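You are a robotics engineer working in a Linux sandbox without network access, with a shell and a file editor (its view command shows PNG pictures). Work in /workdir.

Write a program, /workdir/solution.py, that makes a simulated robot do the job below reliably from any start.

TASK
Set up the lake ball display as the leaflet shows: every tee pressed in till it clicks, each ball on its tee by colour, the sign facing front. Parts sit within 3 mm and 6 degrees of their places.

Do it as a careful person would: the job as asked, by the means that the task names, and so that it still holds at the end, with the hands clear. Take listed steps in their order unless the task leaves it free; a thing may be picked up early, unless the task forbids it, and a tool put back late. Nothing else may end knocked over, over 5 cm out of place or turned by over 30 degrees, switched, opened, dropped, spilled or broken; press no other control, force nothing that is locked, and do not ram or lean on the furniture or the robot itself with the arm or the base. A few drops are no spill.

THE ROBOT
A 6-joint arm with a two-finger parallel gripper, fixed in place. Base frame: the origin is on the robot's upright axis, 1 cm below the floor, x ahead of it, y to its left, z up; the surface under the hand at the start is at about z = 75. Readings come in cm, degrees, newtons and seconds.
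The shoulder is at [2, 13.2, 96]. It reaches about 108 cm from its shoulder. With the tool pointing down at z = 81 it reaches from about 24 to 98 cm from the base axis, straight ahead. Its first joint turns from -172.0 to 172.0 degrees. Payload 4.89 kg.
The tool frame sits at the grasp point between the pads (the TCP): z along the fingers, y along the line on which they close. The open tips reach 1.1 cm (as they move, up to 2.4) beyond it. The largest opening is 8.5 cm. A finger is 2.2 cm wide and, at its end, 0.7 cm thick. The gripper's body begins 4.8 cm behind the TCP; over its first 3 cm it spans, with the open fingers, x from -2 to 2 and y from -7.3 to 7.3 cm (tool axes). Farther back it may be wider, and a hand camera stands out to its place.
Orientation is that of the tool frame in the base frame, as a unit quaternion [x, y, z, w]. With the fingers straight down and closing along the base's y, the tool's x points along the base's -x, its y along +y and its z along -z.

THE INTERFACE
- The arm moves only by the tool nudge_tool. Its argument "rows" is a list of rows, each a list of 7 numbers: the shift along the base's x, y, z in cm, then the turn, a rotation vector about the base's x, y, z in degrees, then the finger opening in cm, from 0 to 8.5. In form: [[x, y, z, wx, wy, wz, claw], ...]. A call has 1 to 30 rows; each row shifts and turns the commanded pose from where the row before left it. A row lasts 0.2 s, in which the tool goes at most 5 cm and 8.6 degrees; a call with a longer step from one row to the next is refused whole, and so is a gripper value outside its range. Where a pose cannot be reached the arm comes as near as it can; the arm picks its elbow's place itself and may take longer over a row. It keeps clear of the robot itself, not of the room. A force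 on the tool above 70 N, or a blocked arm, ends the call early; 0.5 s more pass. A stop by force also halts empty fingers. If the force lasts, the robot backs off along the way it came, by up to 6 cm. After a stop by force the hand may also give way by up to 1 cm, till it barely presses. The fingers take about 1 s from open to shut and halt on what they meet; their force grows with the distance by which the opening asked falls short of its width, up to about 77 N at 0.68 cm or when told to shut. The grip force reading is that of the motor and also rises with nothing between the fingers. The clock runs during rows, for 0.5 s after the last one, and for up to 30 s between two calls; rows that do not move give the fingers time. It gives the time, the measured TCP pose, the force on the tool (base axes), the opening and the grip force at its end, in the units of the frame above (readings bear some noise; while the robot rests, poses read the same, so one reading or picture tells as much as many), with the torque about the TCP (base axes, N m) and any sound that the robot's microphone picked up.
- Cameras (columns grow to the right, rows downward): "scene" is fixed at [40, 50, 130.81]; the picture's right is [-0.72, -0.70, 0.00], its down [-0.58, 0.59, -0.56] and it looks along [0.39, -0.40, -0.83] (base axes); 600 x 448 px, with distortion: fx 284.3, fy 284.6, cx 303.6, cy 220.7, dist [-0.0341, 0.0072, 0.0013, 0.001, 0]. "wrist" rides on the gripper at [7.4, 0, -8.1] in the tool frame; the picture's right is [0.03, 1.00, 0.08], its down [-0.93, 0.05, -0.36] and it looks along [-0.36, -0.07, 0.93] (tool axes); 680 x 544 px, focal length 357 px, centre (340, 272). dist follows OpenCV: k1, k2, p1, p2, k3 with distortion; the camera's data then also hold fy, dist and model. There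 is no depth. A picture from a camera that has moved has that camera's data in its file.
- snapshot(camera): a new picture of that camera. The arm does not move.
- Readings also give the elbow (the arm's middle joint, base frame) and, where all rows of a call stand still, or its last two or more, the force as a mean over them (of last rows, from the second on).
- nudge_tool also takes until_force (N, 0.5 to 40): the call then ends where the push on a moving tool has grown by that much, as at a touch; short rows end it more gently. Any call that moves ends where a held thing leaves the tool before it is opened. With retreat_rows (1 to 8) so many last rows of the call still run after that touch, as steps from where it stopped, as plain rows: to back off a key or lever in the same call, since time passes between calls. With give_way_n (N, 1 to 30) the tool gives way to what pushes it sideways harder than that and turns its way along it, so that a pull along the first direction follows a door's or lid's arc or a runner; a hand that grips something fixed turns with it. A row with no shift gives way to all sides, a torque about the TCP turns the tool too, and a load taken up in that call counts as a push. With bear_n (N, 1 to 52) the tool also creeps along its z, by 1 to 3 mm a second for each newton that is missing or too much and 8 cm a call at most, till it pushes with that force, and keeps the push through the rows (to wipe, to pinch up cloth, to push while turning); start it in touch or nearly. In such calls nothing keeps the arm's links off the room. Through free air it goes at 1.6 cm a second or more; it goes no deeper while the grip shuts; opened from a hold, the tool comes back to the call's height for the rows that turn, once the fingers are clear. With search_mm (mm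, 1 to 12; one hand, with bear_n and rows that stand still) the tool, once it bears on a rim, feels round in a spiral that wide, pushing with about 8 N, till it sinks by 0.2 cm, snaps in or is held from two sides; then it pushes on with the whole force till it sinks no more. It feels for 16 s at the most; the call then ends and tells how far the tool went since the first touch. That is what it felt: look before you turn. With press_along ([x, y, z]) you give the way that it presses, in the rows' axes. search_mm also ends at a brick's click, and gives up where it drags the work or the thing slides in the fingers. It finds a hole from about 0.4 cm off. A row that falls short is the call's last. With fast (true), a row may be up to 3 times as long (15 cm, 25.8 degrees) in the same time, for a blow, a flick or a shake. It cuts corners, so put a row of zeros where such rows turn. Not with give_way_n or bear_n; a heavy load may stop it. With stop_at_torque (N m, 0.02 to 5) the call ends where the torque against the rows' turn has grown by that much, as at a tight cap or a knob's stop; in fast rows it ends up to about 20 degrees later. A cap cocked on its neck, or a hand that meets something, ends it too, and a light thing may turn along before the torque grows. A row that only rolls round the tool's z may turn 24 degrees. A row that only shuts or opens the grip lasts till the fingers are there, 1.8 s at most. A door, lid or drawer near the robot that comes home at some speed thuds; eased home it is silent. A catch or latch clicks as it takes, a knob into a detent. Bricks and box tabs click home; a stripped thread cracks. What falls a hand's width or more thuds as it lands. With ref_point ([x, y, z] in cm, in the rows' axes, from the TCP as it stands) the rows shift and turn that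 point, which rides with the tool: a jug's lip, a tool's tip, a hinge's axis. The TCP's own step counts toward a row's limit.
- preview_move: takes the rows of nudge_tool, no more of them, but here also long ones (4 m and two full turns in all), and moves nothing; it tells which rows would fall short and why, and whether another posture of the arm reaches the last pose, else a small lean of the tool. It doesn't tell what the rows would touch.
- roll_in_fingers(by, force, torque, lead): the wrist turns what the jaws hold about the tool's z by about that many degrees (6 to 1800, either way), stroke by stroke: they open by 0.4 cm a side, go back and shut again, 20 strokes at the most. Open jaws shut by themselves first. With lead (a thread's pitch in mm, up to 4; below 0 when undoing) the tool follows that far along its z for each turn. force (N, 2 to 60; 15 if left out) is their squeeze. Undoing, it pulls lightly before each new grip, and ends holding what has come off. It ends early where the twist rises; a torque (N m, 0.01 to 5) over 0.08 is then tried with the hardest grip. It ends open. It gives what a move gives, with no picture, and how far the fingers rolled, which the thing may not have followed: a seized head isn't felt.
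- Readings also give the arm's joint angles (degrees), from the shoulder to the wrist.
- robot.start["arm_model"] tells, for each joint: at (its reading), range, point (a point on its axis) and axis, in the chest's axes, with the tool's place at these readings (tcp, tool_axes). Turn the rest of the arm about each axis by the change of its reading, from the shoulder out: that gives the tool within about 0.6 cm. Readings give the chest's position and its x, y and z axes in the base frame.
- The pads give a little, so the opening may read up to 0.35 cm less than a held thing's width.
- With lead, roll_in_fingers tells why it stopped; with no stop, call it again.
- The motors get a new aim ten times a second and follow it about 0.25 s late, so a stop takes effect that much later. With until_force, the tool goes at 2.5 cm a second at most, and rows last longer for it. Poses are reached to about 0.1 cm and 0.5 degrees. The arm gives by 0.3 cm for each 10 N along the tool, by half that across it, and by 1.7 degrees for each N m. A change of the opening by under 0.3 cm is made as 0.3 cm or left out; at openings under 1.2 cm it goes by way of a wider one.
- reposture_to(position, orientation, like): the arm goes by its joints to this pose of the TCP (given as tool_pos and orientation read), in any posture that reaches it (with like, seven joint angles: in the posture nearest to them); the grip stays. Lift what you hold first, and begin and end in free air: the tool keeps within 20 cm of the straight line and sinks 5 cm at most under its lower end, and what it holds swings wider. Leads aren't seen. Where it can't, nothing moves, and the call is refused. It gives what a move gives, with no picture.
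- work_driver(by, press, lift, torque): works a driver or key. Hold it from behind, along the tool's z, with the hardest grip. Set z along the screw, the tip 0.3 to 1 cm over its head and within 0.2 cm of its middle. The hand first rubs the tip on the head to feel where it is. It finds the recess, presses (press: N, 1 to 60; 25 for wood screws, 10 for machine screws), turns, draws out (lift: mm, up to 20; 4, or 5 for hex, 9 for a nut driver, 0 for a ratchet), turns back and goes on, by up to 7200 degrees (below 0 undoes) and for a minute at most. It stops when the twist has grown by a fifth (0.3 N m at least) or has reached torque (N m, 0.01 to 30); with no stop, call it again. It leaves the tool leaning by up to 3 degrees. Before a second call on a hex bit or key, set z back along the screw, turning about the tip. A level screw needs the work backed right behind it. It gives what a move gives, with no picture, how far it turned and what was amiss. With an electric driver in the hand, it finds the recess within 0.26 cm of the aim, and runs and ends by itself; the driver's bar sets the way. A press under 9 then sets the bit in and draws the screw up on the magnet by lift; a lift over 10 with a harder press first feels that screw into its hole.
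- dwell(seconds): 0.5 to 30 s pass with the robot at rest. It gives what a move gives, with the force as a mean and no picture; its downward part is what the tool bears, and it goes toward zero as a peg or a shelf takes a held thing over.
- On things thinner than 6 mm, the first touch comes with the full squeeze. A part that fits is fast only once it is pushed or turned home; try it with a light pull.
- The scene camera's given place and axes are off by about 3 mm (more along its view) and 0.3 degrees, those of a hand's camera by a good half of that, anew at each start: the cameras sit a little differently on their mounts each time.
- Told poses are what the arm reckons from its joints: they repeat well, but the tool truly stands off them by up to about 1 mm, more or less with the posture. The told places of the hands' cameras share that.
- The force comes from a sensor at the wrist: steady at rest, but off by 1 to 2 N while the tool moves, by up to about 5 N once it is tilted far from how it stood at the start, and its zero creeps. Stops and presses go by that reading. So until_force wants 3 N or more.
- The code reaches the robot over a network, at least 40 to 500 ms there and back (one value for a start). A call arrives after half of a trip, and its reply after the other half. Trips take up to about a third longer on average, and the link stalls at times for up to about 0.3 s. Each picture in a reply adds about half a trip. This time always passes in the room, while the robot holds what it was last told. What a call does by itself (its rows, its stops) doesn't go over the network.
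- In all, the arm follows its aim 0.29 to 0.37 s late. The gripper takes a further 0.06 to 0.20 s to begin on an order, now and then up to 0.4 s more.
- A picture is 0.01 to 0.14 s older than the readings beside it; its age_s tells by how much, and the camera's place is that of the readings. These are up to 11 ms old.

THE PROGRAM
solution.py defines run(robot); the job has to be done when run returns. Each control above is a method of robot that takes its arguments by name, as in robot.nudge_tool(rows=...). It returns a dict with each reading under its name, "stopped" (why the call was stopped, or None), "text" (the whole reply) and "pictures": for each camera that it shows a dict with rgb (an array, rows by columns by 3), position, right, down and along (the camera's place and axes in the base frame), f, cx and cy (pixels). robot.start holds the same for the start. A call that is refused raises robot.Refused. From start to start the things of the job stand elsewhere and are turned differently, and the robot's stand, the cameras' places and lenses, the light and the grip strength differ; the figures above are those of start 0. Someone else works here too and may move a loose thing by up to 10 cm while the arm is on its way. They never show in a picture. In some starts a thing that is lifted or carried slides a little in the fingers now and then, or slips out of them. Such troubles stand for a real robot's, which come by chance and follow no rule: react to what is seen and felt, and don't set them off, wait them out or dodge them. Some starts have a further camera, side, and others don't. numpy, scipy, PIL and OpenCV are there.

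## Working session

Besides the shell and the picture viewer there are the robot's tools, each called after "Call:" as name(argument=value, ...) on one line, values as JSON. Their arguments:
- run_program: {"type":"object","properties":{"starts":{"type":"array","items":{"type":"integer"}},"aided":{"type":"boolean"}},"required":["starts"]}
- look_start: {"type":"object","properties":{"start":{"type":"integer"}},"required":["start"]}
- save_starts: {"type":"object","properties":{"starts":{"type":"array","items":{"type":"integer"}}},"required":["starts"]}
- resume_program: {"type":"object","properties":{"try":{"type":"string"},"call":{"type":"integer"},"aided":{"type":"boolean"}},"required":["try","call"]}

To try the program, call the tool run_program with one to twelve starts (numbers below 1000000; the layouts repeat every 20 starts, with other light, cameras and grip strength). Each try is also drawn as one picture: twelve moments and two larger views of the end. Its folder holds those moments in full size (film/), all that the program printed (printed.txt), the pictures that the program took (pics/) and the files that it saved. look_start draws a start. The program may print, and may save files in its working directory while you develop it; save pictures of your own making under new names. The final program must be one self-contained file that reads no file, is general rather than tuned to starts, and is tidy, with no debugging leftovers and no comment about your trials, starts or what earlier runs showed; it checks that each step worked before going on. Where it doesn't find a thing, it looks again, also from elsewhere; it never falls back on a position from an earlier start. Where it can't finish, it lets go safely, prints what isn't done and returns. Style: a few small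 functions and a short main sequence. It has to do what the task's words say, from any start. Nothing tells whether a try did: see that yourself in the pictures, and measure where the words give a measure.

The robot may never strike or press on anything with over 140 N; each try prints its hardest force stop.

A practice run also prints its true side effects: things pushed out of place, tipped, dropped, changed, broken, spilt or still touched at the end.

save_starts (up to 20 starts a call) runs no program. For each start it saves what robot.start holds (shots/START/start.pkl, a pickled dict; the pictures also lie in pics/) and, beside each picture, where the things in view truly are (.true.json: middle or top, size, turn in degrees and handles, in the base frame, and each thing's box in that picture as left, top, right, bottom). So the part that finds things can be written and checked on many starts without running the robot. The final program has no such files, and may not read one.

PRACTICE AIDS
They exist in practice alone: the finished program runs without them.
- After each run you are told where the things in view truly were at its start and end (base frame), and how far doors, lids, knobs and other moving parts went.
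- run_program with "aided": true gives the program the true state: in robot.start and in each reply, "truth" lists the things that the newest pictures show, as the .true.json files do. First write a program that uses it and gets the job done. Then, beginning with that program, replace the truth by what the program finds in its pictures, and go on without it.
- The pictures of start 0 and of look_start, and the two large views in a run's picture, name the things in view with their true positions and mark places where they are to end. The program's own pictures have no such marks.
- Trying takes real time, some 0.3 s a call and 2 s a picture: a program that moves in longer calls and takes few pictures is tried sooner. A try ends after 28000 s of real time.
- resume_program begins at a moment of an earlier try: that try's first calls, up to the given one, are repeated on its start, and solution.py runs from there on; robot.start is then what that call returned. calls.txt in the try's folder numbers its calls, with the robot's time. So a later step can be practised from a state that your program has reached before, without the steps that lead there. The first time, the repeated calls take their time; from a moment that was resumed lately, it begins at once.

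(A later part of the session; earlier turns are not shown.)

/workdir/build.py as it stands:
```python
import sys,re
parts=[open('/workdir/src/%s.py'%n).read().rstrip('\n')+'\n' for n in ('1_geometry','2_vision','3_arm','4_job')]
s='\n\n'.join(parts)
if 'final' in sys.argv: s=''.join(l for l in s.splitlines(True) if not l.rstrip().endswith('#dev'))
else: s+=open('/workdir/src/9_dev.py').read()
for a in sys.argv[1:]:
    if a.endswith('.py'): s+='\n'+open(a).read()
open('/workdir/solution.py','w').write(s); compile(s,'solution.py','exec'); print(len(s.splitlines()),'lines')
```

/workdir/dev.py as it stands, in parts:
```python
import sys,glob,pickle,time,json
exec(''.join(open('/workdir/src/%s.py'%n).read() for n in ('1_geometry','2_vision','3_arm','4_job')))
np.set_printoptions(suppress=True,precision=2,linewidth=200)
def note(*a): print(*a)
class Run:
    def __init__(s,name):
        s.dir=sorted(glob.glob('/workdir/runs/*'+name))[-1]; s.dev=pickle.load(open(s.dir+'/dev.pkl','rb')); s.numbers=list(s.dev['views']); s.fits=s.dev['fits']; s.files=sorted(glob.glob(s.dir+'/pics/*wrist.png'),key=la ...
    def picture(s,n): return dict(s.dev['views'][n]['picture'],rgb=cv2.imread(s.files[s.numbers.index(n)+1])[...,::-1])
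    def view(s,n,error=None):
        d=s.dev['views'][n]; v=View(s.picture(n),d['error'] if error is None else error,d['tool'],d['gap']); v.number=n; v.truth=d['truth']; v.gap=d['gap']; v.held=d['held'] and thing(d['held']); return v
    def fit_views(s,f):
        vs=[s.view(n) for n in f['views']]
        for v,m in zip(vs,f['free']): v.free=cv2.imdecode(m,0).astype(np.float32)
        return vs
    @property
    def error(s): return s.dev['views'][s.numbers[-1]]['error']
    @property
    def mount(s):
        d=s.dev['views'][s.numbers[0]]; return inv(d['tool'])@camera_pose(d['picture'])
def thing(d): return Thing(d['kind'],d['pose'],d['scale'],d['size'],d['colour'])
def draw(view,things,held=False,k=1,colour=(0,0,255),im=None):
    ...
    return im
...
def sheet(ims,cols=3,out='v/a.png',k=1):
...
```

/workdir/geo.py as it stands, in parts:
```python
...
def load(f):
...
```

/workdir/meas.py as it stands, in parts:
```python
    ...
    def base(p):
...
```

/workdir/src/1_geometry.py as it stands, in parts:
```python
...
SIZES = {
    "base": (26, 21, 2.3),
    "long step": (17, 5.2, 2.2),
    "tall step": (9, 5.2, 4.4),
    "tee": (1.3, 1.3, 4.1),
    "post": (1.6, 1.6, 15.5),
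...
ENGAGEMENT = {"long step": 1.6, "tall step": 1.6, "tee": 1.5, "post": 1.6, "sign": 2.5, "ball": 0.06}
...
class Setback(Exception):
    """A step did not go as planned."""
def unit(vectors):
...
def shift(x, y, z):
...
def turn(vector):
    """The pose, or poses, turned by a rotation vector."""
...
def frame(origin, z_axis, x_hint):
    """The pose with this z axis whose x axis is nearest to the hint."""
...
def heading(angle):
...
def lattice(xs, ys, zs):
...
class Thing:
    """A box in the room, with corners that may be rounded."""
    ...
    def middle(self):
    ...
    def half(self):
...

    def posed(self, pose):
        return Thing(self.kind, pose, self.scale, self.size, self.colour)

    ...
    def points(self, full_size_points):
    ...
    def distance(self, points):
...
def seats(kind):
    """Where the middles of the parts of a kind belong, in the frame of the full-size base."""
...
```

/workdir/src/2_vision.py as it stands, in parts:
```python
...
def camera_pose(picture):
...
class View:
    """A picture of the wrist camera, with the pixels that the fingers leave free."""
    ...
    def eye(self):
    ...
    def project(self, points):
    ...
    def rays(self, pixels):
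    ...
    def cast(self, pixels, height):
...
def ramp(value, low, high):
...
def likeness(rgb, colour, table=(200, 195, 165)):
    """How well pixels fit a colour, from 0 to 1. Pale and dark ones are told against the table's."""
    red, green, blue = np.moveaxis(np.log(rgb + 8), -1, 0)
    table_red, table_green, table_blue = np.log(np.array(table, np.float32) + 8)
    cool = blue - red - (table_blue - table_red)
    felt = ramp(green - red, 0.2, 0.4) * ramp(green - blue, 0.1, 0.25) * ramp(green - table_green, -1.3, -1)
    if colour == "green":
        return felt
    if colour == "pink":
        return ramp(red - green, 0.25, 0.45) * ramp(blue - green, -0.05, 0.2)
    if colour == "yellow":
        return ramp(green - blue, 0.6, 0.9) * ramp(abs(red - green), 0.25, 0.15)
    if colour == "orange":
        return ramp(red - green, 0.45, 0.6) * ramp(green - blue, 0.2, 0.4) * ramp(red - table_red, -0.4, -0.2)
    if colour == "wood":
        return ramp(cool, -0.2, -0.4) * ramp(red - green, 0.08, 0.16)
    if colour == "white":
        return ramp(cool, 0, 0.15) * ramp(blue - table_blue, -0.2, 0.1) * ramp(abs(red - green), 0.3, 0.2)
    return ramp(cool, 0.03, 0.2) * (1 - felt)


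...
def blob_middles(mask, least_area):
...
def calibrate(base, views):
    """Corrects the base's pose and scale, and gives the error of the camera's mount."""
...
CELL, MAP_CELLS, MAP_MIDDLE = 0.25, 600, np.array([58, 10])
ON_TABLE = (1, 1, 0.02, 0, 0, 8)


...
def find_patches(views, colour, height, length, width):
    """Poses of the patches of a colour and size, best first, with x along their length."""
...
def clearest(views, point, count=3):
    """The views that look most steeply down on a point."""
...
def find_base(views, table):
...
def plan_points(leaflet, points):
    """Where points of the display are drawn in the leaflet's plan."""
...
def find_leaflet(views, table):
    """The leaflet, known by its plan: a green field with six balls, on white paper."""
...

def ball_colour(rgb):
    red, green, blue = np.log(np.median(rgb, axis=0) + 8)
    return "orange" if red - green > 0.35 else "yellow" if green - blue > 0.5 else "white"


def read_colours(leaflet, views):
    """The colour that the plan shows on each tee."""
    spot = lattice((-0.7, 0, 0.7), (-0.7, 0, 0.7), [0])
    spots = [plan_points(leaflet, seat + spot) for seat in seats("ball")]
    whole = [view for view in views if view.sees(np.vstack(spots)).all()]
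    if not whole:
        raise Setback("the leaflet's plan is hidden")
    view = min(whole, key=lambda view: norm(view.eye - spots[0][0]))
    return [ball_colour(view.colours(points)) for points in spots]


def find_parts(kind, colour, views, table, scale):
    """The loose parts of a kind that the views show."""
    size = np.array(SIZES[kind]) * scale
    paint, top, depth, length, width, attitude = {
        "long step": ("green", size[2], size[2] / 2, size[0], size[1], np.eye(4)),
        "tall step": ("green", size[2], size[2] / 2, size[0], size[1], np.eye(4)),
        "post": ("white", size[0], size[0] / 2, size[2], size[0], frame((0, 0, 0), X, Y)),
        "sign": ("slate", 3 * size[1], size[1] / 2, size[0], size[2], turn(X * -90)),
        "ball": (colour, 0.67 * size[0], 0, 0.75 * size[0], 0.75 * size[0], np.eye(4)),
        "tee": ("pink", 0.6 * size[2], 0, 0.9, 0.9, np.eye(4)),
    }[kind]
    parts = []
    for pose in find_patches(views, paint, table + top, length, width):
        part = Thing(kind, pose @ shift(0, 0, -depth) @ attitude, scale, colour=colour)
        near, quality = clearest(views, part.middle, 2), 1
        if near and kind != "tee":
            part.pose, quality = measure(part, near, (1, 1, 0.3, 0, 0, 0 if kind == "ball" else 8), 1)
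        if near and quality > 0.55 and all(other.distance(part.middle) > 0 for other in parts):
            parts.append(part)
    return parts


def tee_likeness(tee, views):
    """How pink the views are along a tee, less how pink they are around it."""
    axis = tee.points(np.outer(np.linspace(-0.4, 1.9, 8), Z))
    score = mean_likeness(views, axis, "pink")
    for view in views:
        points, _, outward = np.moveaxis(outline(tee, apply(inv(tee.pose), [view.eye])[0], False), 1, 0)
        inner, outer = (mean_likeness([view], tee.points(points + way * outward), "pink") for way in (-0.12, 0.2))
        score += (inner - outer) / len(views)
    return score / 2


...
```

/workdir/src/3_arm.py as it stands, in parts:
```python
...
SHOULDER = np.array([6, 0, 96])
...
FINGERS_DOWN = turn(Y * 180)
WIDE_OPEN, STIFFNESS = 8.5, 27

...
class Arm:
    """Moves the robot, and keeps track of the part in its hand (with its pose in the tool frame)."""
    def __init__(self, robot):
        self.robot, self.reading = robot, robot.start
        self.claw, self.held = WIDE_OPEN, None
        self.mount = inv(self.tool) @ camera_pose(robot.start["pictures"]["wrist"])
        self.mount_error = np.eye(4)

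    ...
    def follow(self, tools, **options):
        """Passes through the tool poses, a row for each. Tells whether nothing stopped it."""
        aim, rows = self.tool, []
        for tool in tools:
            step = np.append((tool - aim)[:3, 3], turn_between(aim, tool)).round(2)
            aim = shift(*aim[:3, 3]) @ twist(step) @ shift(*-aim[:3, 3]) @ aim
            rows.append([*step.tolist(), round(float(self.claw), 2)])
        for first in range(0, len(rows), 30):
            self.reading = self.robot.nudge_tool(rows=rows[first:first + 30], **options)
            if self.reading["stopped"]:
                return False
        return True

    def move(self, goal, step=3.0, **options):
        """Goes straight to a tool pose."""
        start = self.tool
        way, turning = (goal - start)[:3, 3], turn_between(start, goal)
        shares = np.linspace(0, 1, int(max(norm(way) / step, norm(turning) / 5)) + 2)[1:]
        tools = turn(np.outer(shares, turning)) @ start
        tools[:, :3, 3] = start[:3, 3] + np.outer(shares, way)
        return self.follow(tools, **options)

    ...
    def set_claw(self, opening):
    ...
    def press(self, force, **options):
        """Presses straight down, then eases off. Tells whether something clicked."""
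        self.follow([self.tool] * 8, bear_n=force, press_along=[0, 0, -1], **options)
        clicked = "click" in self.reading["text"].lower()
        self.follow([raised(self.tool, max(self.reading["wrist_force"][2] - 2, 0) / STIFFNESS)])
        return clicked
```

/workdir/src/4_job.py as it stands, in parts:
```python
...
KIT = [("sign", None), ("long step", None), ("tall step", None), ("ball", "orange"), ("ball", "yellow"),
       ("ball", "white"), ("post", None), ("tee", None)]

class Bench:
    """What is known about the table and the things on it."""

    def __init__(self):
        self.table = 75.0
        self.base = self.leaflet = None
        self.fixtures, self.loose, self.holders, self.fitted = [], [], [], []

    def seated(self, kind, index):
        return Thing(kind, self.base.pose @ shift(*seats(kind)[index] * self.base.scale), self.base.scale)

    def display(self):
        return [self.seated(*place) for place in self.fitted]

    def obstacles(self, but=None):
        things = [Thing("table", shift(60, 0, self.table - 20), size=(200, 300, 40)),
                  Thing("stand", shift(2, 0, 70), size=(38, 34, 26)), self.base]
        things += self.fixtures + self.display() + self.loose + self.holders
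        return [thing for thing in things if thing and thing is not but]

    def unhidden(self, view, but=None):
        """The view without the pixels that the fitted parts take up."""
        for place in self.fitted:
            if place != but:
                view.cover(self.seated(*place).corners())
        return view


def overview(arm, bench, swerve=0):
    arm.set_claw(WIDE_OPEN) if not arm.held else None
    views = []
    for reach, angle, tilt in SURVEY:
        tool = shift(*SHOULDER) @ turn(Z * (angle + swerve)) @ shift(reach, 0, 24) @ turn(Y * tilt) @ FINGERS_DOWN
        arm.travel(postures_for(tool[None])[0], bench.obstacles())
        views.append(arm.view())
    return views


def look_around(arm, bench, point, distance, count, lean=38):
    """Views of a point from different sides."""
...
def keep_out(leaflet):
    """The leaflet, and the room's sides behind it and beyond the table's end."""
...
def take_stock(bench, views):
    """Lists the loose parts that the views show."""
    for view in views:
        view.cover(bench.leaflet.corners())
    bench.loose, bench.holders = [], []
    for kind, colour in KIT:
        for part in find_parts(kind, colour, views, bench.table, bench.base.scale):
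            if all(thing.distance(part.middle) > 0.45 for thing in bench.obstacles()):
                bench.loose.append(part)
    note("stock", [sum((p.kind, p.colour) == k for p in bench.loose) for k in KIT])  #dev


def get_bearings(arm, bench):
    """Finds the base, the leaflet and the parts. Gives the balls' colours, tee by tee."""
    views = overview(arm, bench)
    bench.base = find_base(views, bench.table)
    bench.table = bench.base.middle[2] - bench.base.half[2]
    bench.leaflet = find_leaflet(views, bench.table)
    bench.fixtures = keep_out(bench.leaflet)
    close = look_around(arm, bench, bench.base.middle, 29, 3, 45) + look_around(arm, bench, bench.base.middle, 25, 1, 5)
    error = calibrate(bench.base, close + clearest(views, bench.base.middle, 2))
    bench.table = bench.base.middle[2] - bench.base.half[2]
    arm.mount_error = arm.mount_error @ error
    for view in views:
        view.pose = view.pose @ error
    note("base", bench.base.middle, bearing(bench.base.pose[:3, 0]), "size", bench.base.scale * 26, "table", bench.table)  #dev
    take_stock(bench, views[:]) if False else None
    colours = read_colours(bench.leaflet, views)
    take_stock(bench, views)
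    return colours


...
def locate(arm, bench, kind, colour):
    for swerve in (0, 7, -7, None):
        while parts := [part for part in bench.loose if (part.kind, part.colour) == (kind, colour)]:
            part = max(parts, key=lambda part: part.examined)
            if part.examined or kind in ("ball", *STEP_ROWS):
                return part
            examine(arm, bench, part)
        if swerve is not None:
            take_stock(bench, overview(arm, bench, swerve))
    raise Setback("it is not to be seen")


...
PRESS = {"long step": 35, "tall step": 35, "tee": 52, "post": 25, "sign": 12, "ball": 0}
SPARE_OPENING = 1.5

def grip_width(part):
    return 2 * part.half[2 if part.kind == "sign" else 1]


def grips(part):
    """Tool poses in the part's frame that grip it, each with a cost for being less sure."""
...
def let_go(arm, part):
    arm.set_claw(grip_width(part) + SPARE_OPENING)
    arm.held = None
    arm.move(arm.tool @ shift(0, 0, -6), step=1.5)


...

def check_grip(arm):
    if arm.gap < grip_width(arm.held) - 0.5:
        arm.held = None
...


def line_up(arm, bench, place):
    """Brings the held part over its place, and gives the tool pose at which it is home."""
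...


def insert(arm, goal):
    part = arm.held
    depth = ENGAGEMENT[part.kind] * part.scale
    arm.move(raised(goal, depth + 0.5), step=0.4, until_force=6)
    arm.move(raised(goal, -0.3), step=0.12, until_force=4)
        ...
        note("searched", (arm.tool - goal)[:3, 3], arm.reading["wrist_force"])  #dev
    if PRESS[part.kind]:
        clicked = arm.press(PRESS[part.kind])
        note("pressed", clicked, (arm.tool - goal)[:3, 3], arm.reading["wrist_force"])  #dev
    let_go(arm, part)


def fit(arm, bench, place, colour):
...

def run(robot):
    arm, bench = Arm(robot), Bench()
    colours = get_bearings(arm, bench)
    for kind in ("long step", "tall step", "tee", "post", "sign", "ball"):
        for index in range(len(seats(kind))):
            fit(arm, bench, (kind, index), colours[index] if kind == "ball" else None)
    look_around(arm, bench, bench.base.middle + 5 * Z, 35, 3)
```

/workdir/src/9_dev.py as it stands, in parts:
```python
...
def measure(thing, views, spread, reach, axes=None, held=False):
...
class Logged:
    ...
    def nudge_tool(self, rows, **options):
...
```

```bash
cd /workdir && cat > ed.py <<'E'
def edit(name,*pairs):
    p='/workdir/src/'+name+'.py'; s=open(p).read()
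    for a,b in zip(pairs[::2],pairs[1::2]):
        assert s.count(a)==1,(s.count(a),a); s=s.replace(a,b)
    open(p,'w').write(s)
def between(name,a,b,new):
    """replace from the start of a up to (not including) b; b None = end of file"""
    p='/workdir/src/'+name+'.py'; s=open(p).read(); assert s.count(a)==1,(s.count(a),a); i=s.index(a); j=len(s) if b is None else s.index(b,i+1)
    open(p,'w').write(s[:i]+new+s[j:])
E
python - <<'E'
from ed import *
between('2_vision','    if colour == "pink":','    if colour == "wood":','''    if colour == "pink":
        return ramp(red - green, 0.22, 0.42) * ramp(blue - green, -0.13, 0.1)
    if colour == "yellow":
        return 2 * ramp(green - blue, 0.2, 1.2) * ramp(abs(red - green + 0.1), 0.35, 0.2)
    if colour == "orange":
        return 3 * ramp(red - green, 0, 1) * ramp(green - blue, 0, 0.12) * ramp(red - table_red, -0.4, -0.1)
    if colour == "white":
        return ramp(blue - red, -0.35, -0.1) * ramp(blue - table_blue, -0.3, 0.2) * ramp(abs(red - green), 0.3, 0.2)
''')
edit('2_vision','''    if colour == "white":
        return ramp(cool, 0, 0.15)''','''    if colour == "pale":
        return ramp(cool, 0, 0.15)''','"post": ("white",','"post": ("pale",',
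'red - green > 0.35 else "yellow" if green - blue > 0.5','red - green > 0.23 else "yellow" if green - blue > 0.35',
'''        if near and quality > 0.55 and all(other.distance(part.middle) > 0 for other in parts):''',
'''        if near and quality > 0.55 and (kind != "ball" or ball_colour(near[0].colours(part.points(SPOT))) == colour):''',
'''    spot = lattice((-0.7, 0, 0.7), (-0.7, 0, 0.7), [0])
    spots = [plan_points(leaflet, seat + spot)''','''    spots = [plan_points(leaflet, seat + SPOT)''',
'ON_TABLE = (1, 1, 0.02, 0, 0, 8)\n','SPOT = lattice((-0.7, 0, 0.7), (-0.7, 0, 0.7), [0])\n')
between('3_arm','''        for first in range(0, len(rows), 30):''','    def move(','''        for first in range(0, len(rows), 30):
            self.reading = self.robot.nudge_tool(rows=rows[first:first + 30], **options)
            self.clicked |= any(sound in self.reading["text"] for sound in ("heard: snap", "heard: click"))
            if self.held and self.gap < self.held.grip_width - 0.45:
                self.held = None
                raise Setback("it slipped out of the fingers")
            if self.reading["stopped"]:
                return False
        return True

''')
edit('3_arm','self.claw, self.held = WIDE_OPEN, None','self.claw, self.held, self.clicked = WIDE_OPEN, None, False',
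'''        clicked = "click" in self.reading["text"].lower()
''','','''        return clicked
''','',' Tells whether something clicked.','','WIDE_OPEN, STIFFNESS = 8.5, 27','WIDE_OPEN, STIFFNESS = 8.5, 24')
edit('1_geometry','''    def posed(self, pose):''','''    @property
    def grip_width(self):
        return 2 * self.half[2 if self.kind == "sign" else 1]

    def posed(self, pose):''')
import re
p='/workdir/src/4_job.py'; s=open(p).read()
s=s.replace('''def grip_width(part):
    return 2 * part.half[2 if part.kind == "sign" else 1]


''','').replace('grip_width(part)','part.grip_width').replace("    take_stock(bench, views[:]) if False else None\n","")
s=s.replace("    arm.set_claw(WIDE_OPEN) if not arm.held else None\n","    if not arm.held:\n        arm.claw = WIDE_OPEN\n")
s=s.replace('''    arm.set_claw(part.grip_width + SPARE_OPENING)
    arm.held = None
''','''    arm.held = None
    arm.set_claw(part.grip_width + SPARE_OPENING)
''').replace("        check_grip(arm)\n","")
open(p,'w').write(s)
between('4_job','def check_grip','def line_up','')
edit('4_job','''        clicked = arm.press(PRESS[part.kind])
        note("pressed", clicked,''','''        arm.press(PRESS[part.kind])
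        note("pressed", arm.clicked,''','''    depth = ENGAGEMENT[part.kind] * part.scale
''','''    depth, arm.clicked = ENGAGEMENT[part.kind] * part.scale, False
''')
between('4_job','def run(robot)',None,'''def run(robot):
    arm, bench = Arm(robot), Bench()
    colours = get_bearings(arm, bench)
    for kind in ("long step", "tall step", "tee", "post", "sign", "ball"):
        for index in range(len(seats(kind))):
            for _ in range(3):
                try:
                    fit(arm, bench, (kind, index), colours[index] if kind == "ball" else None)
                    break
                except Setback as setback:
                    note("SETBACK", kind, index, setback)  #dev
                    if "seen" in str(setback):
                        break
                    try:
                        arm.set_claw(arm.claw)
                    except Setback:
                        pass
                    if arm.held:
                        return
                    bench.loose = []
    look_around(arm, bench, bench.base.middle + 5 * Z, 35, 3)
''')
edit('4_job','for swerve in (0, 7, -7, None):','for swerve in (5, None):','''    if PRESS[part.kind]:
''','''    if PRESS[part.kind] and (part.kind != "tee" or goal[2, 2] < -0.9):
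''')
E
python build.py; cat > tv.py <<'E'
from dev import *
for R in sorted(glob.glob('runs/008*'))+sys.argv[1:]:
    if '/008' in R:
        s0=pickle.load(open(R+'/s4.pkl','rb'))['pictures']['wrist']; mount=inv(shift(*(heading(10)*68+[6,0,120]))@turn(Z*10)@turn(Y*180))@camera_pose(s0); err=np.eye(4)
        def V(n):
            p=pickle.load(open(f'{R}/{n}.pkl','rb'))['pictures']['wrist']; return View(p,err,camera_pose(p)@inv(mount),8.5)
        S=[V('s%d'%i) for i in range(6)]; C=[V('base%d'%i) for i in range(3)]
    else:
        r=Run(R); S=[r.view(n) for n in r.numbers[:6]]; C=[r.view(n) for n in r.numbers[6:10]]
    b=Bench(); b.base=find_base(S,75); b.table=b.base.middle[2]-b.base.half[2]; b.leaflet=find_leaflet(S,b.table); b.fixtures=keep_out(b.leaflet)
    e=calibrate(b.base,C+clearest(S,b.base.middle,2)); b.table=b.base.middle[2]-b.base.half[2]
    for v in S: v.pose=v.pose@e
    print(R,round(b.table,2),''.join(c[0] for c in read_colours(b.leaflet,S)),end=' '); take_stock(b,S)
E
python tv.py 010_start0
```

```text
1252 lines
runs/008_start103 75.11 oyywww stock [1, 1, 1, 1, 2, 3, 2, 6]
runs/008_start104 74.56 oyywww stock [1, 1, 1, 1, 2, 3, 2, 6]
runs/008_start109 74.13 oyywww stock [1, 1, 1, 1, 2, 3, 3, 6]
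runs/008_start111 74.58 oyywww stock [1, 1, 1, 0, 1, 3, 2, 5]
runs/008_start112 74.61 oyywww stock [1, 1, 1, 1, 2, 3, 2, 6]
runs/008_start113 73.26 oyywww stock [1, 1, 1, 1, 2, 3, 2, 6]
010_start0 74.97 oyywww stock [1, 1, 1, 1, 2, 3, 2, 6]
```

```bash
cd /workdir && python - <<'E'
from dev import *
R='runs/008_start111'
s0=pickle.load(open(R+'/s4.pkl','rb'))['pictures']['wrist']; mount=inv(shift(*(heading(10)*68+[6,0,120]))@turn(Z*10)@turn(Y*180))@camera_pose(s0); err=np.eye(4)
def V(n):
    p=pickle.load(open(f'{R}/{n}.pkl','rb'))['pictures']['wrist']; return View(p,err,camera_pose(p)@inv(mount),8.5)
S=[V('s%d'%i) for i in range(6)]; b=find_base(S,75); A=[]
for c in ('orange','yellow','white'):
    for p in find_patches(S,c,74.4+2.75,3,3):
        t=Thing('ball',p,b.scale); near=clearest(S,t.middle,2); t.pose,q=measure(t,near,(1,1,.3,0,0,0),1); print(c,t.middle,round(q,2),ball_colour(near[0].colours(t.points(SPOT)))); A.append(t)
sheet([draw(S[i],A) for i in (0,5,3)],3,k=.7)
E
```

```text
yellow [68.35 83.89 77.05] 0.38 white
white [71.53 29.71 77.43] 1.0 white
white [68.   42.44 77.43] 1.0 white
white [76.13 37.81 77.52] 1.0 white
```

View /workdir/v/a.png

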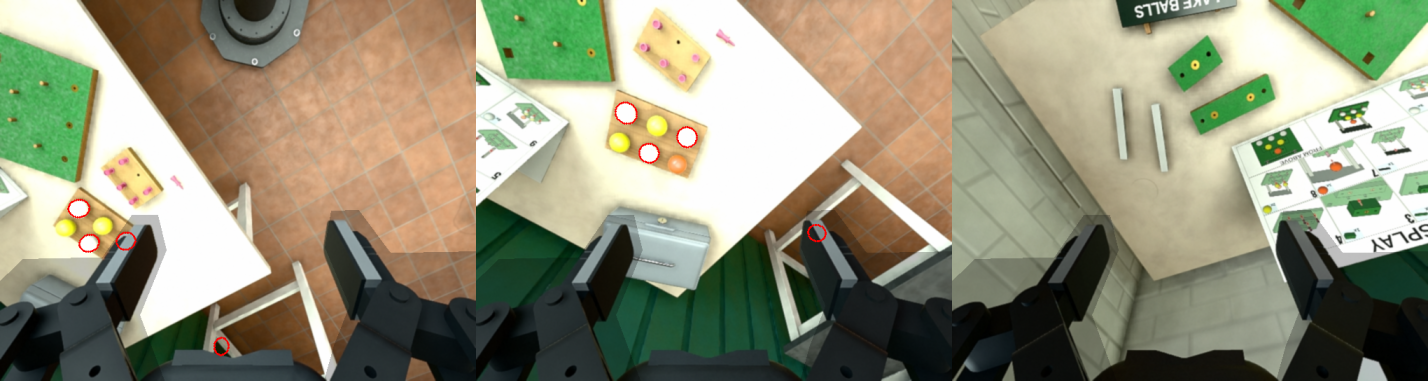

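```bash
cd /workdir && python - <<'E'
from ed import *
between('2_vision','    if colour == "yellow":','    if colour == "wood":','')
edit('2_vision','colour == "pale"','colour == "white"')
between('2_vision','def ball_colour','def read_colours','''def ball_colour(rgb):
    red, green, blue = np.log(rgb + 8).T
    return "orange" if np.percentile(red - green, 70) > 0.23 else "yellow" if np.percentile(green - blue, 70) > 0.35 else "white"


''')
between('2_vision','def find_parts','def tee_likeness','''def find_parts(kind, views, level, scale):
    """The parts of a kind that the views show lying on a level."""
    size = np.array(SIZES[kind]) * scale
    colour, top, depth, length, width, attitude = {
        "long step": ("green", size[2], size[2] / 2, size[0], size[1], np.eye(4)),
        "tall step": ("green", size[2], size[2] / 2, size[0], size[1], np.eye(4)),
        "post": ("white", size[0], size[0] / 2, size[2], size[0], frame((0, 0, 0), X, Y)),
        "sign": ("slate", 3 * size[1], size[1] / 2, size[0], size[2], turn(X * -90)),
    }[kind]
    for pose in find_patches(views, colour, level + top, length, width):
        part = Thing(kind, pose @ shift(0, 0, -depth) @ attitude, scale)
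        if near := clearest(views, part.middle, 2):
            part.pose, quality = measure(part, near, (1, 1, 0.3, 0, 0, 8), 1)
            if quality > 0.55:
                yield part


def round_middles(view, height, radius):
    """The points at a height around which a view shows the outline of a ball."""
    slopes = np.array([cv2.Sobel(view.rgb, -1, *order) for order in ((1, 0), (0, 1))])
    rows, columns = np.nonzero(cv2.Canny(*slopes.astype(np.int16), 25, 50, L2gradient=True) * view.free)
    pixels, slopes = np.column_stack([columns, rows]), slopes[:, rows, columns]
    along = unit(slopes[::-1, np.arange(len(rows)), norm(slopes, axis=0).argmax(1)].T) * (1, -1)
    rims, across = view.cast(pixels, height), unit(np.cross(view.rays(pixels), view.rays(pixels + along)))
    middles = np.vstack([rims + radius * across, rims - radius * across])
    shares = (middles - view.eye) @ view.pose[:3, 2] / (2 * np.pi * radius * view.focal[0])
    votes = np.histogram2d(*view.project(middles).T[::-1], [np.arange(side + 1) - 0.5 for side in view.free.shape],
                           weights=shares * (unit(middles - view.eye)[:, 2] < -0.7))[0]
    return view.cast(blob_middles(cv2.boxFilter(votes, -1, (5, 5), normalize=False) > 0.3, 2), height)


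def find_balls(views, table, scale):
    """The balls that two views show, best first."""
    radius, matches = SIZES["ball"][0] * scale / 2, []
    inside = lattice(*[(-1, 0, 1)] * 3)
    for point in np.vstack([round_middles(view, table + 1.5 * radius, radius) for view in views]):
        ball, near = Thing("ball", shift(*point), scale), clearest(views, point)
        if len(near) > 1 and all(norm(other.middle - point) > 0.7 for _, other in matches):
            ball.pose, quality = measure(ball, near, (1, 1, 1.5, 0, 0, 0), 1.5)
            ball.colour = ball_colour(np.vstack([view.colours(ball.points(inside)) for view in near]))
            if quality > 0.65:
                matches.append((quality, ball))
    return [ball for _, ball in sorted(matches, key=lambda match: -match[0])]


def spot_tees(views, table, scale):
    """Rough places of tees, the most steeply seen first."""
    spots = [(unit(point - view.eye)[2], Thing("tee", shift(*point), scale)) for view in views
             for point in view.cast(blob_middles(likeness(view.rgb, "pink") * view.free > 0.5, 25), table + 2.5)]
    return [tee for slope, tee in sorted(spots, key=lambda spot: spot[0]) if slope < -0.8]


''')
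between('4_job','KIT = [','class Bench','\n\n')
between('4_job','''    for kind, colour in KIT:''','def get_bearings','''    known = views, bench.table, bench.base.scale
    flat = [part for kind in ("sign", "long step", "tall step", "post") for part in find_parts(kind, *known)]
    for part in flat + find_balls(*known) + spot_tees(*known):
        if norm((part.middle - SHOULDER)[:2]) < 100 and all(thing.distance(part.middle) > 0.45 for thing in bench.obstacles()):
            bench.loose.append(part)
    note("stock", "".join(p.colour[0].upper() if p.colour else p.kind[:2] + " " for p in bench.loose))  #dev


''')
edit('2_vision','SPOT = lattice((-0.7, 0, 0.7), (-0.7, 0, 0.7), [0])\n','','''    spots = [plan_points(leaflet, seat + SPOT)''','''    spot = lattice((-0.7, 0, 0.7), (-0.7, 0, 0.7), [0])
    spots = [plan_points(leaflet, seat + spot)''','ramp(red - green, 0.22, 0.42)','ramp(red - green, 0.16, 0.36)')
E
time python tv.py 010_start0; python build.py
```

```text
runs/008_start103 75.11 oyywww stock si lo ta po po YWWWYOte te te te te te 
runs/008_start104 74.56 oyywww stock si lo ta po po WYWOWYte te te te te te 
runs/008_start109 74.13 oyywww stock si lo ta po po WYWWYOte te te te te te te te te 
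runs/008_start111 74.58 oyywww stock si lo ta po po WWYYWOte te te te te te te 
runs/008_start112 74.61 oyyyyy stock si lo ta po po YYWOWWte te te te te te 
runs/008_start113 73.26 oyywww stock si lo ta po po WYYWWOte te te te te te 
010_start0 74.97 oyywww stock si lo ta po po WYWYWOte te te te te te 
1275 lines
real	0m53.149s
user	0m57.540s
sys	0m1.108s
```

```bash
cd /workdir && python - <<'E'
from ed import *
edit('2_vision','''    red, green, blue = np.log(rgb + 8).T
    return "orange" if np.percentile(red - green, 70) > 0.23 else "yellow" if np.percentile(green - blue, 70) > 0.35 else "white"
''','''    red, green, blue = np.log(rgb[rgb[:, 0] >= 0.75 * rgb[:, 0].max()] + 8).T
    redness, yellowness = np.percentile([red - green, green - blue], 65, axis=1)
    return "orange" if redness > 0.23 else "yellow" if yellowness > 0.35 else "white"
''')
edit('4_job','''    colours = read_colours(bench.leaflet, views)
''','','''    bench.fixtures = keep_out(bench.leaflet)
''','''    bench.fixtures = keep_out(bench.leaflet)
    colours = read_colours(bench.leaflet, views)
''','"table", bench.table)','"table", bench.table, "".join(c[0] for c in colours))')
E
python build.py
```

```text
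1276 lines
```

Call:
run_program(starts=[1,2,3,4,5,6,7,8,9,10,111,13], aided=true)

```text
start 1: the program ran to its end; ended at 770 s after 346 calls; force stops 3, the hardest at 88 N; side effects: none; picture: runs/011_start1/film.png
truly, at the start (base frame, cm): display base middle [47.5, 12.1, 75.8], turned -4.0 degrees; long step middle [59.6, -14.7, 75.0], turned -139.0 degrees; tall step middle [28.8, -11.6, 76.0], turned -127.0 degrees; sample ball middle [55.0, 47.2, 76.7], turned -101.0 degrees; sample ball middle [60.2, 39.5, 76.7], turned -76.0 degrees; sample ball middle [52.6, 34.2, 76.7], turned -51.0 degrees; sample ball middle [53.8, 40.7, 76.7], turned -26.0 degrees; sample ball middle [59.0, 33.0, 76.7], turned -1.0 degrees; sample ball middle [61.5, 45.9, 76.7], turned 24.0 degrees; sign post middle [51.6, -27.4, 74.7], turned -76.0 degrees; sign post middle [48.5, -34.2, 74.7], turned -83.0 degrees; price sign middle [41.2, -13.1, 75.3], turned -73.0 degrees; castle tee middle [39.2, 44.3, 76.3], turned -135.0 degrees; castle tee middle [36.3, 41.4, 76.3], turned 140.0 degrees; castle tee middle [33.4, 38.5, 76.3], turned -135.0 degrees; castle tee middle [42.2, 41.2, 76.3], turned 115.0 degrees
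truly, at the end (base frame, cm): display base middle [47.4, 12.2, 75.8], turned -4.0 degrees; long step middle [47.3, 10.4, 77.3], turned 176.0 degrees; tall step middle [28.8, -11.6, 76.0], turned -127.0 degrees; sample ball middle [54.7, 4.3, 80.7], turned -135.0 degrees; sample ball middle [46.9, 4.9, 80.7], turned -110.0 degrees; sample ball middle [39.1, 5.4, 80.7], turned -161.0 degrees; sample ball middle [51.2, 10.1, 82.9], turned -10.0 degrees; sample ball middle [43.4, 10.7, 82.9], turned -87.0 degrees; sample ball middle [46.4, 29.7, 76.0], turned -15.0 degrees; sign post middle [56.3, 19.9, 82.1], turned 176.0 degrees; sign post middle [39.7, 21.2, 82.1], turned 176.0 degrees; price sign middle [48.1, 20.5, 90.0], turned -4.0 degrees; castle tee middle [51.2, 10.1, 78.8], turned 93.0 degrees; castle tee middle [54.7, 4.3, 76.7], turned 176.0 degrees; castle tee middle [48.4, 14.6, 76.9], turned 68.0 degrees; castle tee middle [43.4, 10.7, 78.8], turned -156.0 degrees
.06 -0.01] 0.01
[250] gap 5.47 5.47 [-1.1, -0.8, 0.6]
[254] in hand 0.95 [-0.08 -0.04 -0.  ] [ 0.14 -0.02 -0.23]
[254] base 0.08 [-0.01 -0.07 -0.  ] 0.1
[256] touch [ 0.01 -0.05 -0.07] [-3.4, -4.6, 1.2]
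[258] pressed False [-0.04 -0.09  0.01] [-3.1, -4.2, -0.3]
[261] check ('sign', 0) 0.91 [-0.05 -0.   -0.1 ]
[261] grip ball 1.68 [ 0.   -0.    1.15] [-0.  0. -1.] [61.48 45.86 77.96 -0.   90.   88.85]
[265] relook 0.97 [ 0.03  0.05 -0.  ] 0.0
[267] gap 4.15 4.17 [-0.3, 0.4, 0.3]
[270] in hand 0.07 [-0.37 -0.   -0.12] [ 0.  0. -0.]
[270] base 1.0 [-0.   -0.08 -0.01] -0.03
[272] touch [ 0.03  0.01 -0.32] [-0.6, 0.4, 0.2]
[275] check ('ball', 0) 0.2 [ 0.03 -0.66  0.06]
[275] grip ball 0.8 [ 0.   -0.    1.15] [-0.  0. -1.] [59.08 32.92 77.91 -0.   90.   79.42]
[278] relook 1.0 [ 0.02 -0.   -0.  ] 0.0
[280] gap 4.15 4.17 [0.2, 1.1, 0.5]
[283] in hand 0.82 [-0.06 -0.01  0.02] [ 0.  0. -0.]
[283] base 1.0 [-0.02  0.04  0.01] -0.14
[285] touch [-0.01  0.02 -0.02] [-0.6, 0.3, 0.2]
[288] check ('ball', 1) 0.97 [ 0.01 -0.08 -0.03]
[288] grip ball 0.97 [-0.    0.    1.15] [ 0. -0. -1.] [53.79 40.62 77.93 -0.   90.   88.03]
[291] relook 1.0 [ 0.04  0.02 -0.  ] 0.0
[293] gap 4.15 4.17 [-0.6, 0.2, 0.5]
[296] in hand 0.85 [-0.07 -0.    0.11] [ 0. -0. -0.]
[296] base 1.0 [ 0.04  0.01 -0.02] 0.29
[298] touch [-0.02  0.02 -0.1 ] [0.1, 0.6, 0.6]
[301] check ('ball', 2) 1.0 [-0.   -0.08 -0.02]
[301] grip ball 0.53 [ 0.   -0.    1.15] [-0.  0. -1.] [52.59 34.14 77.9   0.   90.   22.82]
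[304] relook 1.0 [ 0.05  0.02 -0.  ] 0.0
[306] gap 4.15 4.17 [-0.1, 0.0, -0.1]
[309] in hand 0.73 [-0.06  0.    0.05] [ 0. -0.  0.]
[309] base 1.0 [-0.03 -0.06  0.  ] -0.11
[311] touch [ 0.03 -0.01 -0.08] [-0.2, 0.7, 0.7]
[314] check ('ball', 3) 0.97 [-0.01 -0.01 -0.02]
[314] grip ball 0.76 [ 0.   -0.    1.15] [-0.  0. -1.] [60.29 39.39 77.92 -0.   90.   84.44]
[317] relook 1.0 [ 0.05  0.02 -0.  ] 0.0
[319] gap 4.15 4.17 [-0.1, -0.3, 0.2]
[322] in hand 0.75 [-0.04 -0.03  0.03] [ 0. -0.  0.]
[322] base 0.76 [0.01 0.03 0.01] -0.11
[324] touch [-0.04 -0.02 -0.08] [0.0, 0.1, -0.1]
[327] check ('ball', 4) 0.95 [ 0.02 -0.01 -0.03]
[327] grip ball 0.43 [ 0.   -0.    1.15] [-0.  0. -1.] [55.01 47.1  77.9  -0.   90.   77.49]
[330] relook 1.0 [ 0.05  0.01 -0.  ] 0.0
[332] gap 4.15 4.17 [-0.4, 0.7, -0.2]
[335] in hand 0.78 [-0.07 -0.    0.06] [-0. -0.  0.]
[335] base 1.0 [ 0.01  0.01 -0.  ] -0.01
[337] touch [ 0.02 -0.07 -0.09] [-0.1, 0.7, 0.3]
[340] check ('ball', 5) 1.0 [ 0.01  0.01 -0.03]
[346] cpu 64.31

start 2: the program ran to its end; ended at 585 s after 271 calls; force stops 0; side effects: stall ball2 is still touched; picture: runs/011_start2/film.png
truly, at the start (base frame, cm): display base middle [51.9, 20.5, 76.9], turned -89.0 degrees; long step middle [32.3, 13.7, 76.1], turned -84.0 degrees; tall step middle [52.9, 0.3, 77.2], turned 177.0 degrees; sample ball middle [43.6, 56.3, 77.9], turned -80.0 degrees; sample ball middle [51.3, 51.0, 77.9], turned -55.0 degrees; sample ball middle [46.0, 43.3, 77.9], turned -30.0 degrees; sample ball middle [44.8, 49.8, 77.9], turned -5.0 degrees; sample ball middle [52.5, 44.5, 77.9], turned 20.0 degrees; sample ball middle [50.1, 57.5, 77.9], turned 45.0 degrees; sign post middle [62.7, -12.0, 75.8], turned -72.0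 degrees; sign post middle [56.7, -6.8, 75.8], turned -63.0 degrees; price sign middle [39.8, -9.7, 76.5], turned 66.0 degrees; castle tee middle [31.3, 51.7, 77.4], turned -121.0 degrees; castle tee middle [31.2, 47.5, 77.4], turned -86.0 degrees; castle tee middle [31.2, 43.3, 77.4], turned -62.0 degrees; castle tee middle [35.7, 51.6, 77.4], turned -54.0 degrees
truly, at the end (base frame, cm): display base middle [52.0, 20.5, 76.9], turned -89.0 degrees; long step middle [50.2, 20.5, 78.5], turned -89.0 degrees; tall step middle [56.0, 20.6, 79.6], turned -89.0 degrees; sample ball middle [43.6, 56.4, 77.9], turned -80.0 degrees; sample ball middle [51.3, 51.1, 82.9], turned -55.0 degrees; sample ball middle [44.3, 28.3, 82.0], turned -88.0 degrees; sample ball middle [50.2, 16.5, 84.2], turned -36.0 degrees; sample ball middle [50.1, 24.5, 84.2], turned -27.0 degrees; sample ball middle [56.0, 20.6, 86.4], turned 1.0 degrees; sign post middle [60.8, 12.2, 83.4], turned 91.0 degrees; sign post middle [60.4, 29.2, 83.4], turned 91.0 degrees; price sign middle [60.6, 20.6, 91.5], turned -89.0 degrees; castle tee middle [44.6, 12.3, 77.8], turned -163.0 degrees; castle tee middle [44.5, 20.3, 77.8], turned -54.0 degrees; castle tee middle [44.3, 28.3, 77.8], turned -60.0 degrees; ball board middle [48.0, 50.5, 75.6], turned -80.0 degrees
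  -0.07 -0.  ] [ 0.18 -0.15  0.5 ]
[184] base 1.0 [-0.05 -0.07 -0.01] 0.2
[186] touch [-0.06  0.01  0.2 ] [-0.7, -0.2, 0.5]
[188] pressed False [-0.05  0.03  0.19] [-2.0, -0.7, 3.8]
[191] check ('post', 1) 0.7 [-0.04 -0.01  0.01]
[195] examined sign 1 [39.83 -9.72 76.47] [0.0]
[195] grip sign 3.74 [-3. -1.  0.] [ 0.  1. -0.] [  38.62  -12.47   77.48    0.     90.   -109.7 ]
[198] relook 1.0 [ 0.02  0.02 -0.02] -0.03
[200] gap 5.6 5.59 [-0.6, -0.6, 0.8]
[204] in hand 0.71 [-0.12 -0.04  0.14] [ 0.49 -0.05 -0.21]
[204] base 0.0 [0. 0. 0.] 0.0
[206] touch [ 0.01  0.02 -0.04] [-1.8, 0.5, 0.5]
[208] pressed False [-0.05  0.01 -0.06] [-1.4, 0.4, 2.9]
[211] check ('sign', 0) 0.94 [ 0.06  0.06 -0.03]
[211] grip ball 2.46 [-0.15 -0.25  1.1 ] [ 0.13  0.22 -0.97] [ 49.96  57.12  79.05 165.87 -84.91 -19.41]
[214] relook 1.0 [-0.07  0.17 -0.  ] 0.0
[216] gap 4.24 4.26 [-0.5, -0.4, 0.7]
[218] travel missed [ -5.89  36.79  -0.94   0.39   3.07 -10.1 ]
[220] in hand 0.62 [-0.03 -0.05  0.09] [-0.  0.  0.]
[220] base 0.97 [-0.1   0.17 -0.02] -0.12
[222] touch [-0.03  0.02 -0.  ] [-0.2, -0.7, 0.8]
[225] check ('ball', 0) 1.0 [0.04 0.03 0.07]
[225] grip ball 1.85 [-0.21 -0.21  1.1 ] [ 0.18  0.18 -0.97] [ 52.25  44.19  78.99 165.48 -86.19 -14.39]
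[228] relook 1.0 [-0.08  0.15 -0.  ] 0.0
[230] gap 4.24 4.26 [-0.3, -0.7, 0.4]
[233] in hand 0.73 [-0.02 -0.1   0.06] [ 0.  0. -0.]
[233] base 1.0 [-0.01  0.01 -0.01] -0.01
[235] touch [ 0.    0.02 -0.02] [-0.1, -0.3, 0.7]
[238] check ('ball', 1) 1.0 [-0.    0.07  0.04]
[238] grip ball 1.95 [-0.15 -0.25  1.1 ] [ 0.13  0.22 -0.97] [ 44.62  49.47  79.05 166.1  -84.3  -21.87]
[241] relook 1.0 [-0.05  0.18 -0.  ] 0.0
[243] gap 4.24 4.26 [-0.4, -0.1, 1.1]
[246] in hand 0.75 [-0.06 -0.05  0.06] [-0. -0.  0.]
[246] base 1.0 [ 0.02 -0.    0.01] -0.03
[248] touch [0.05 0.01 0.04] [0.1, -0.3, 1.0]
[251] check ('ball', 2) 1.0 [-0.04  0.02  0.03]
[251] grip ball 1.3 [-0.15 -0.25  1.1 ] [ 0.13  0.22 -0.97] [ 45.8   42.97  79.05 166.83 -82.76 -28.28]
[254] relook 1.0 [-0.07  0.16 -0.  ] 0.0
[256] gap 4.24 4.26 [-0.2, -0.5, 1.6]
[259] in hand 0.82 [ 0.01 -0.05  0.08] [-0.  0.  0.]
[259] base 1.0 [-0.04 -0.    0.  ] 0.04
[261] touch [-0.    0.   -0.03] [0.0, 0.1, 1.0]
[264] check ('ball', 3) 0.97 [0.01 0.03 0.03]
[264] grip ball 1.31 [-0.28 -0.08  1.1 ] [ 0.25  0.07 -0.97] [ 50.99  50.81  79.05 166.28 -96.12  23.57]
[267] relook 1.0 [-0.02  0.23 -0.  ] 0.0
[269] gap 4.24 4.26 [-0.1, -0.1, 0.8]
[270] SETBACK ball 4 there is no free path
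[271] cpu 20.17

start 3: the program ran to its end; ended at 338 s after 233 calls; force stops 0; side effects: none; picture: runs/011_start3/film.png
truly, at the start (base frame, cm): display base middle [64.5, 18.9, 76.7], turned -11.0 degrees; long step middle [82.7, -0.6, 75.9], turned 55.0 degrees; tall step middle [68.7, -5.9, 76.9], turned -65.0 degrees; sample ball middle [58.3, 52.1, 77.6], turned -50.0 degrees; sample ball middle [67.1, 50.3, 77.6], turned -30.0 degrees; sample ball middle [65.6, 41.5, 77.6], turned -11.0 degrees; sample ball middle [62.0, 46.8, 77.6], turned 20.0 degrees; sample ball middle [70.7, 45.1, 77.6], turned 46.0 degrees; sample ball middle [63.4, 55.6, 77.6], turned 69.0 degrees; sign post middle [78.7, -16.4, 75.6], turned -70.0 degrees; sign post middle [81.9, -24.6, 75.6], turned -84.0 degrees; price sign middle [54.8, -10.2, 76.2], turned 49.0 degrees; castle tee middle [40.9, 44.9, 77.2], turned 116.0 degrees; castle tee middle [43.1, 41.5, 77.2], turned -39.0 degrees; castle tee middle [45.3, 38.1, 77.2], turned 32.0 degrees; castle tee middle [44.4, 47.2, 77.2], turned 110.0 degrees
truly, at the end (base frame, cm): display base middle [64.5, 18.9, 76.7], turned -11.0 degrees; long step middle [64.2, 17.1, 78.2], turned 169.0 degrees; tall step middle [65.3, 22.7, 79.2], turned -11.0 degrees; sample ball middle [58.3, 52.1, 77.6], turned -50.0 degrees; sample ball middle [67.1, 50.3, 77.6], turned -30.0 degrees; sample ball middle [65.6, 41.5, 77.6], turned -11.0 degrees; sample ball middle [62.0, 46.8, 77.6], turned 20.0 degrees; sample ball middle [70.7, 45.1, 77.6], turned 46.0 degrees; sample ball middle [63.4, 55.6, 77.6], turned 69.0 degrees; sign post middle [78.7, -16.4, 75.6], turned -70.0 degrees; sign post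 middle [81.9, -24.6, 75.6], turned -84.0 degrees; price sign middle [54.8, -10.2, 76.2], turned 49.0 degrees; castle tee middle [40.9, 44.9, 77.2], turned 116.0 degrees; castle tee middle [43.1, 41.5, 77.2], turned -39.0 degrees; castle tee middle [45.3, 38.1, 77.2], turned 32.0 degrees; castle tee middle [44.4, 47.2, 77.2], turned 110.0 degrees
 -12.25 -32.2  -20.93  -4.81  26.68]
[205] SETBACK ball 3 the arm did not get there
[207] travel missed [ -5.6  -12.25 -32.2  -20.93  -4.81  26.78]
[208] travel missed [ -5.6  -12.25 -32.2  -20.93  -4.81  26.68]
[209] travel missed [ -5.6  -12.25 -32.2  -20.93  -4.81  26.68]
[209] SETBACK ball 4 the arm did not get there
[211] travel missed [ -5.6  -12.25 -32.19 -20.93  -4.81  26.68]
[212] travel missed [ -5.6  -12.25 -32.2  -20.93  -4.81  26.68]
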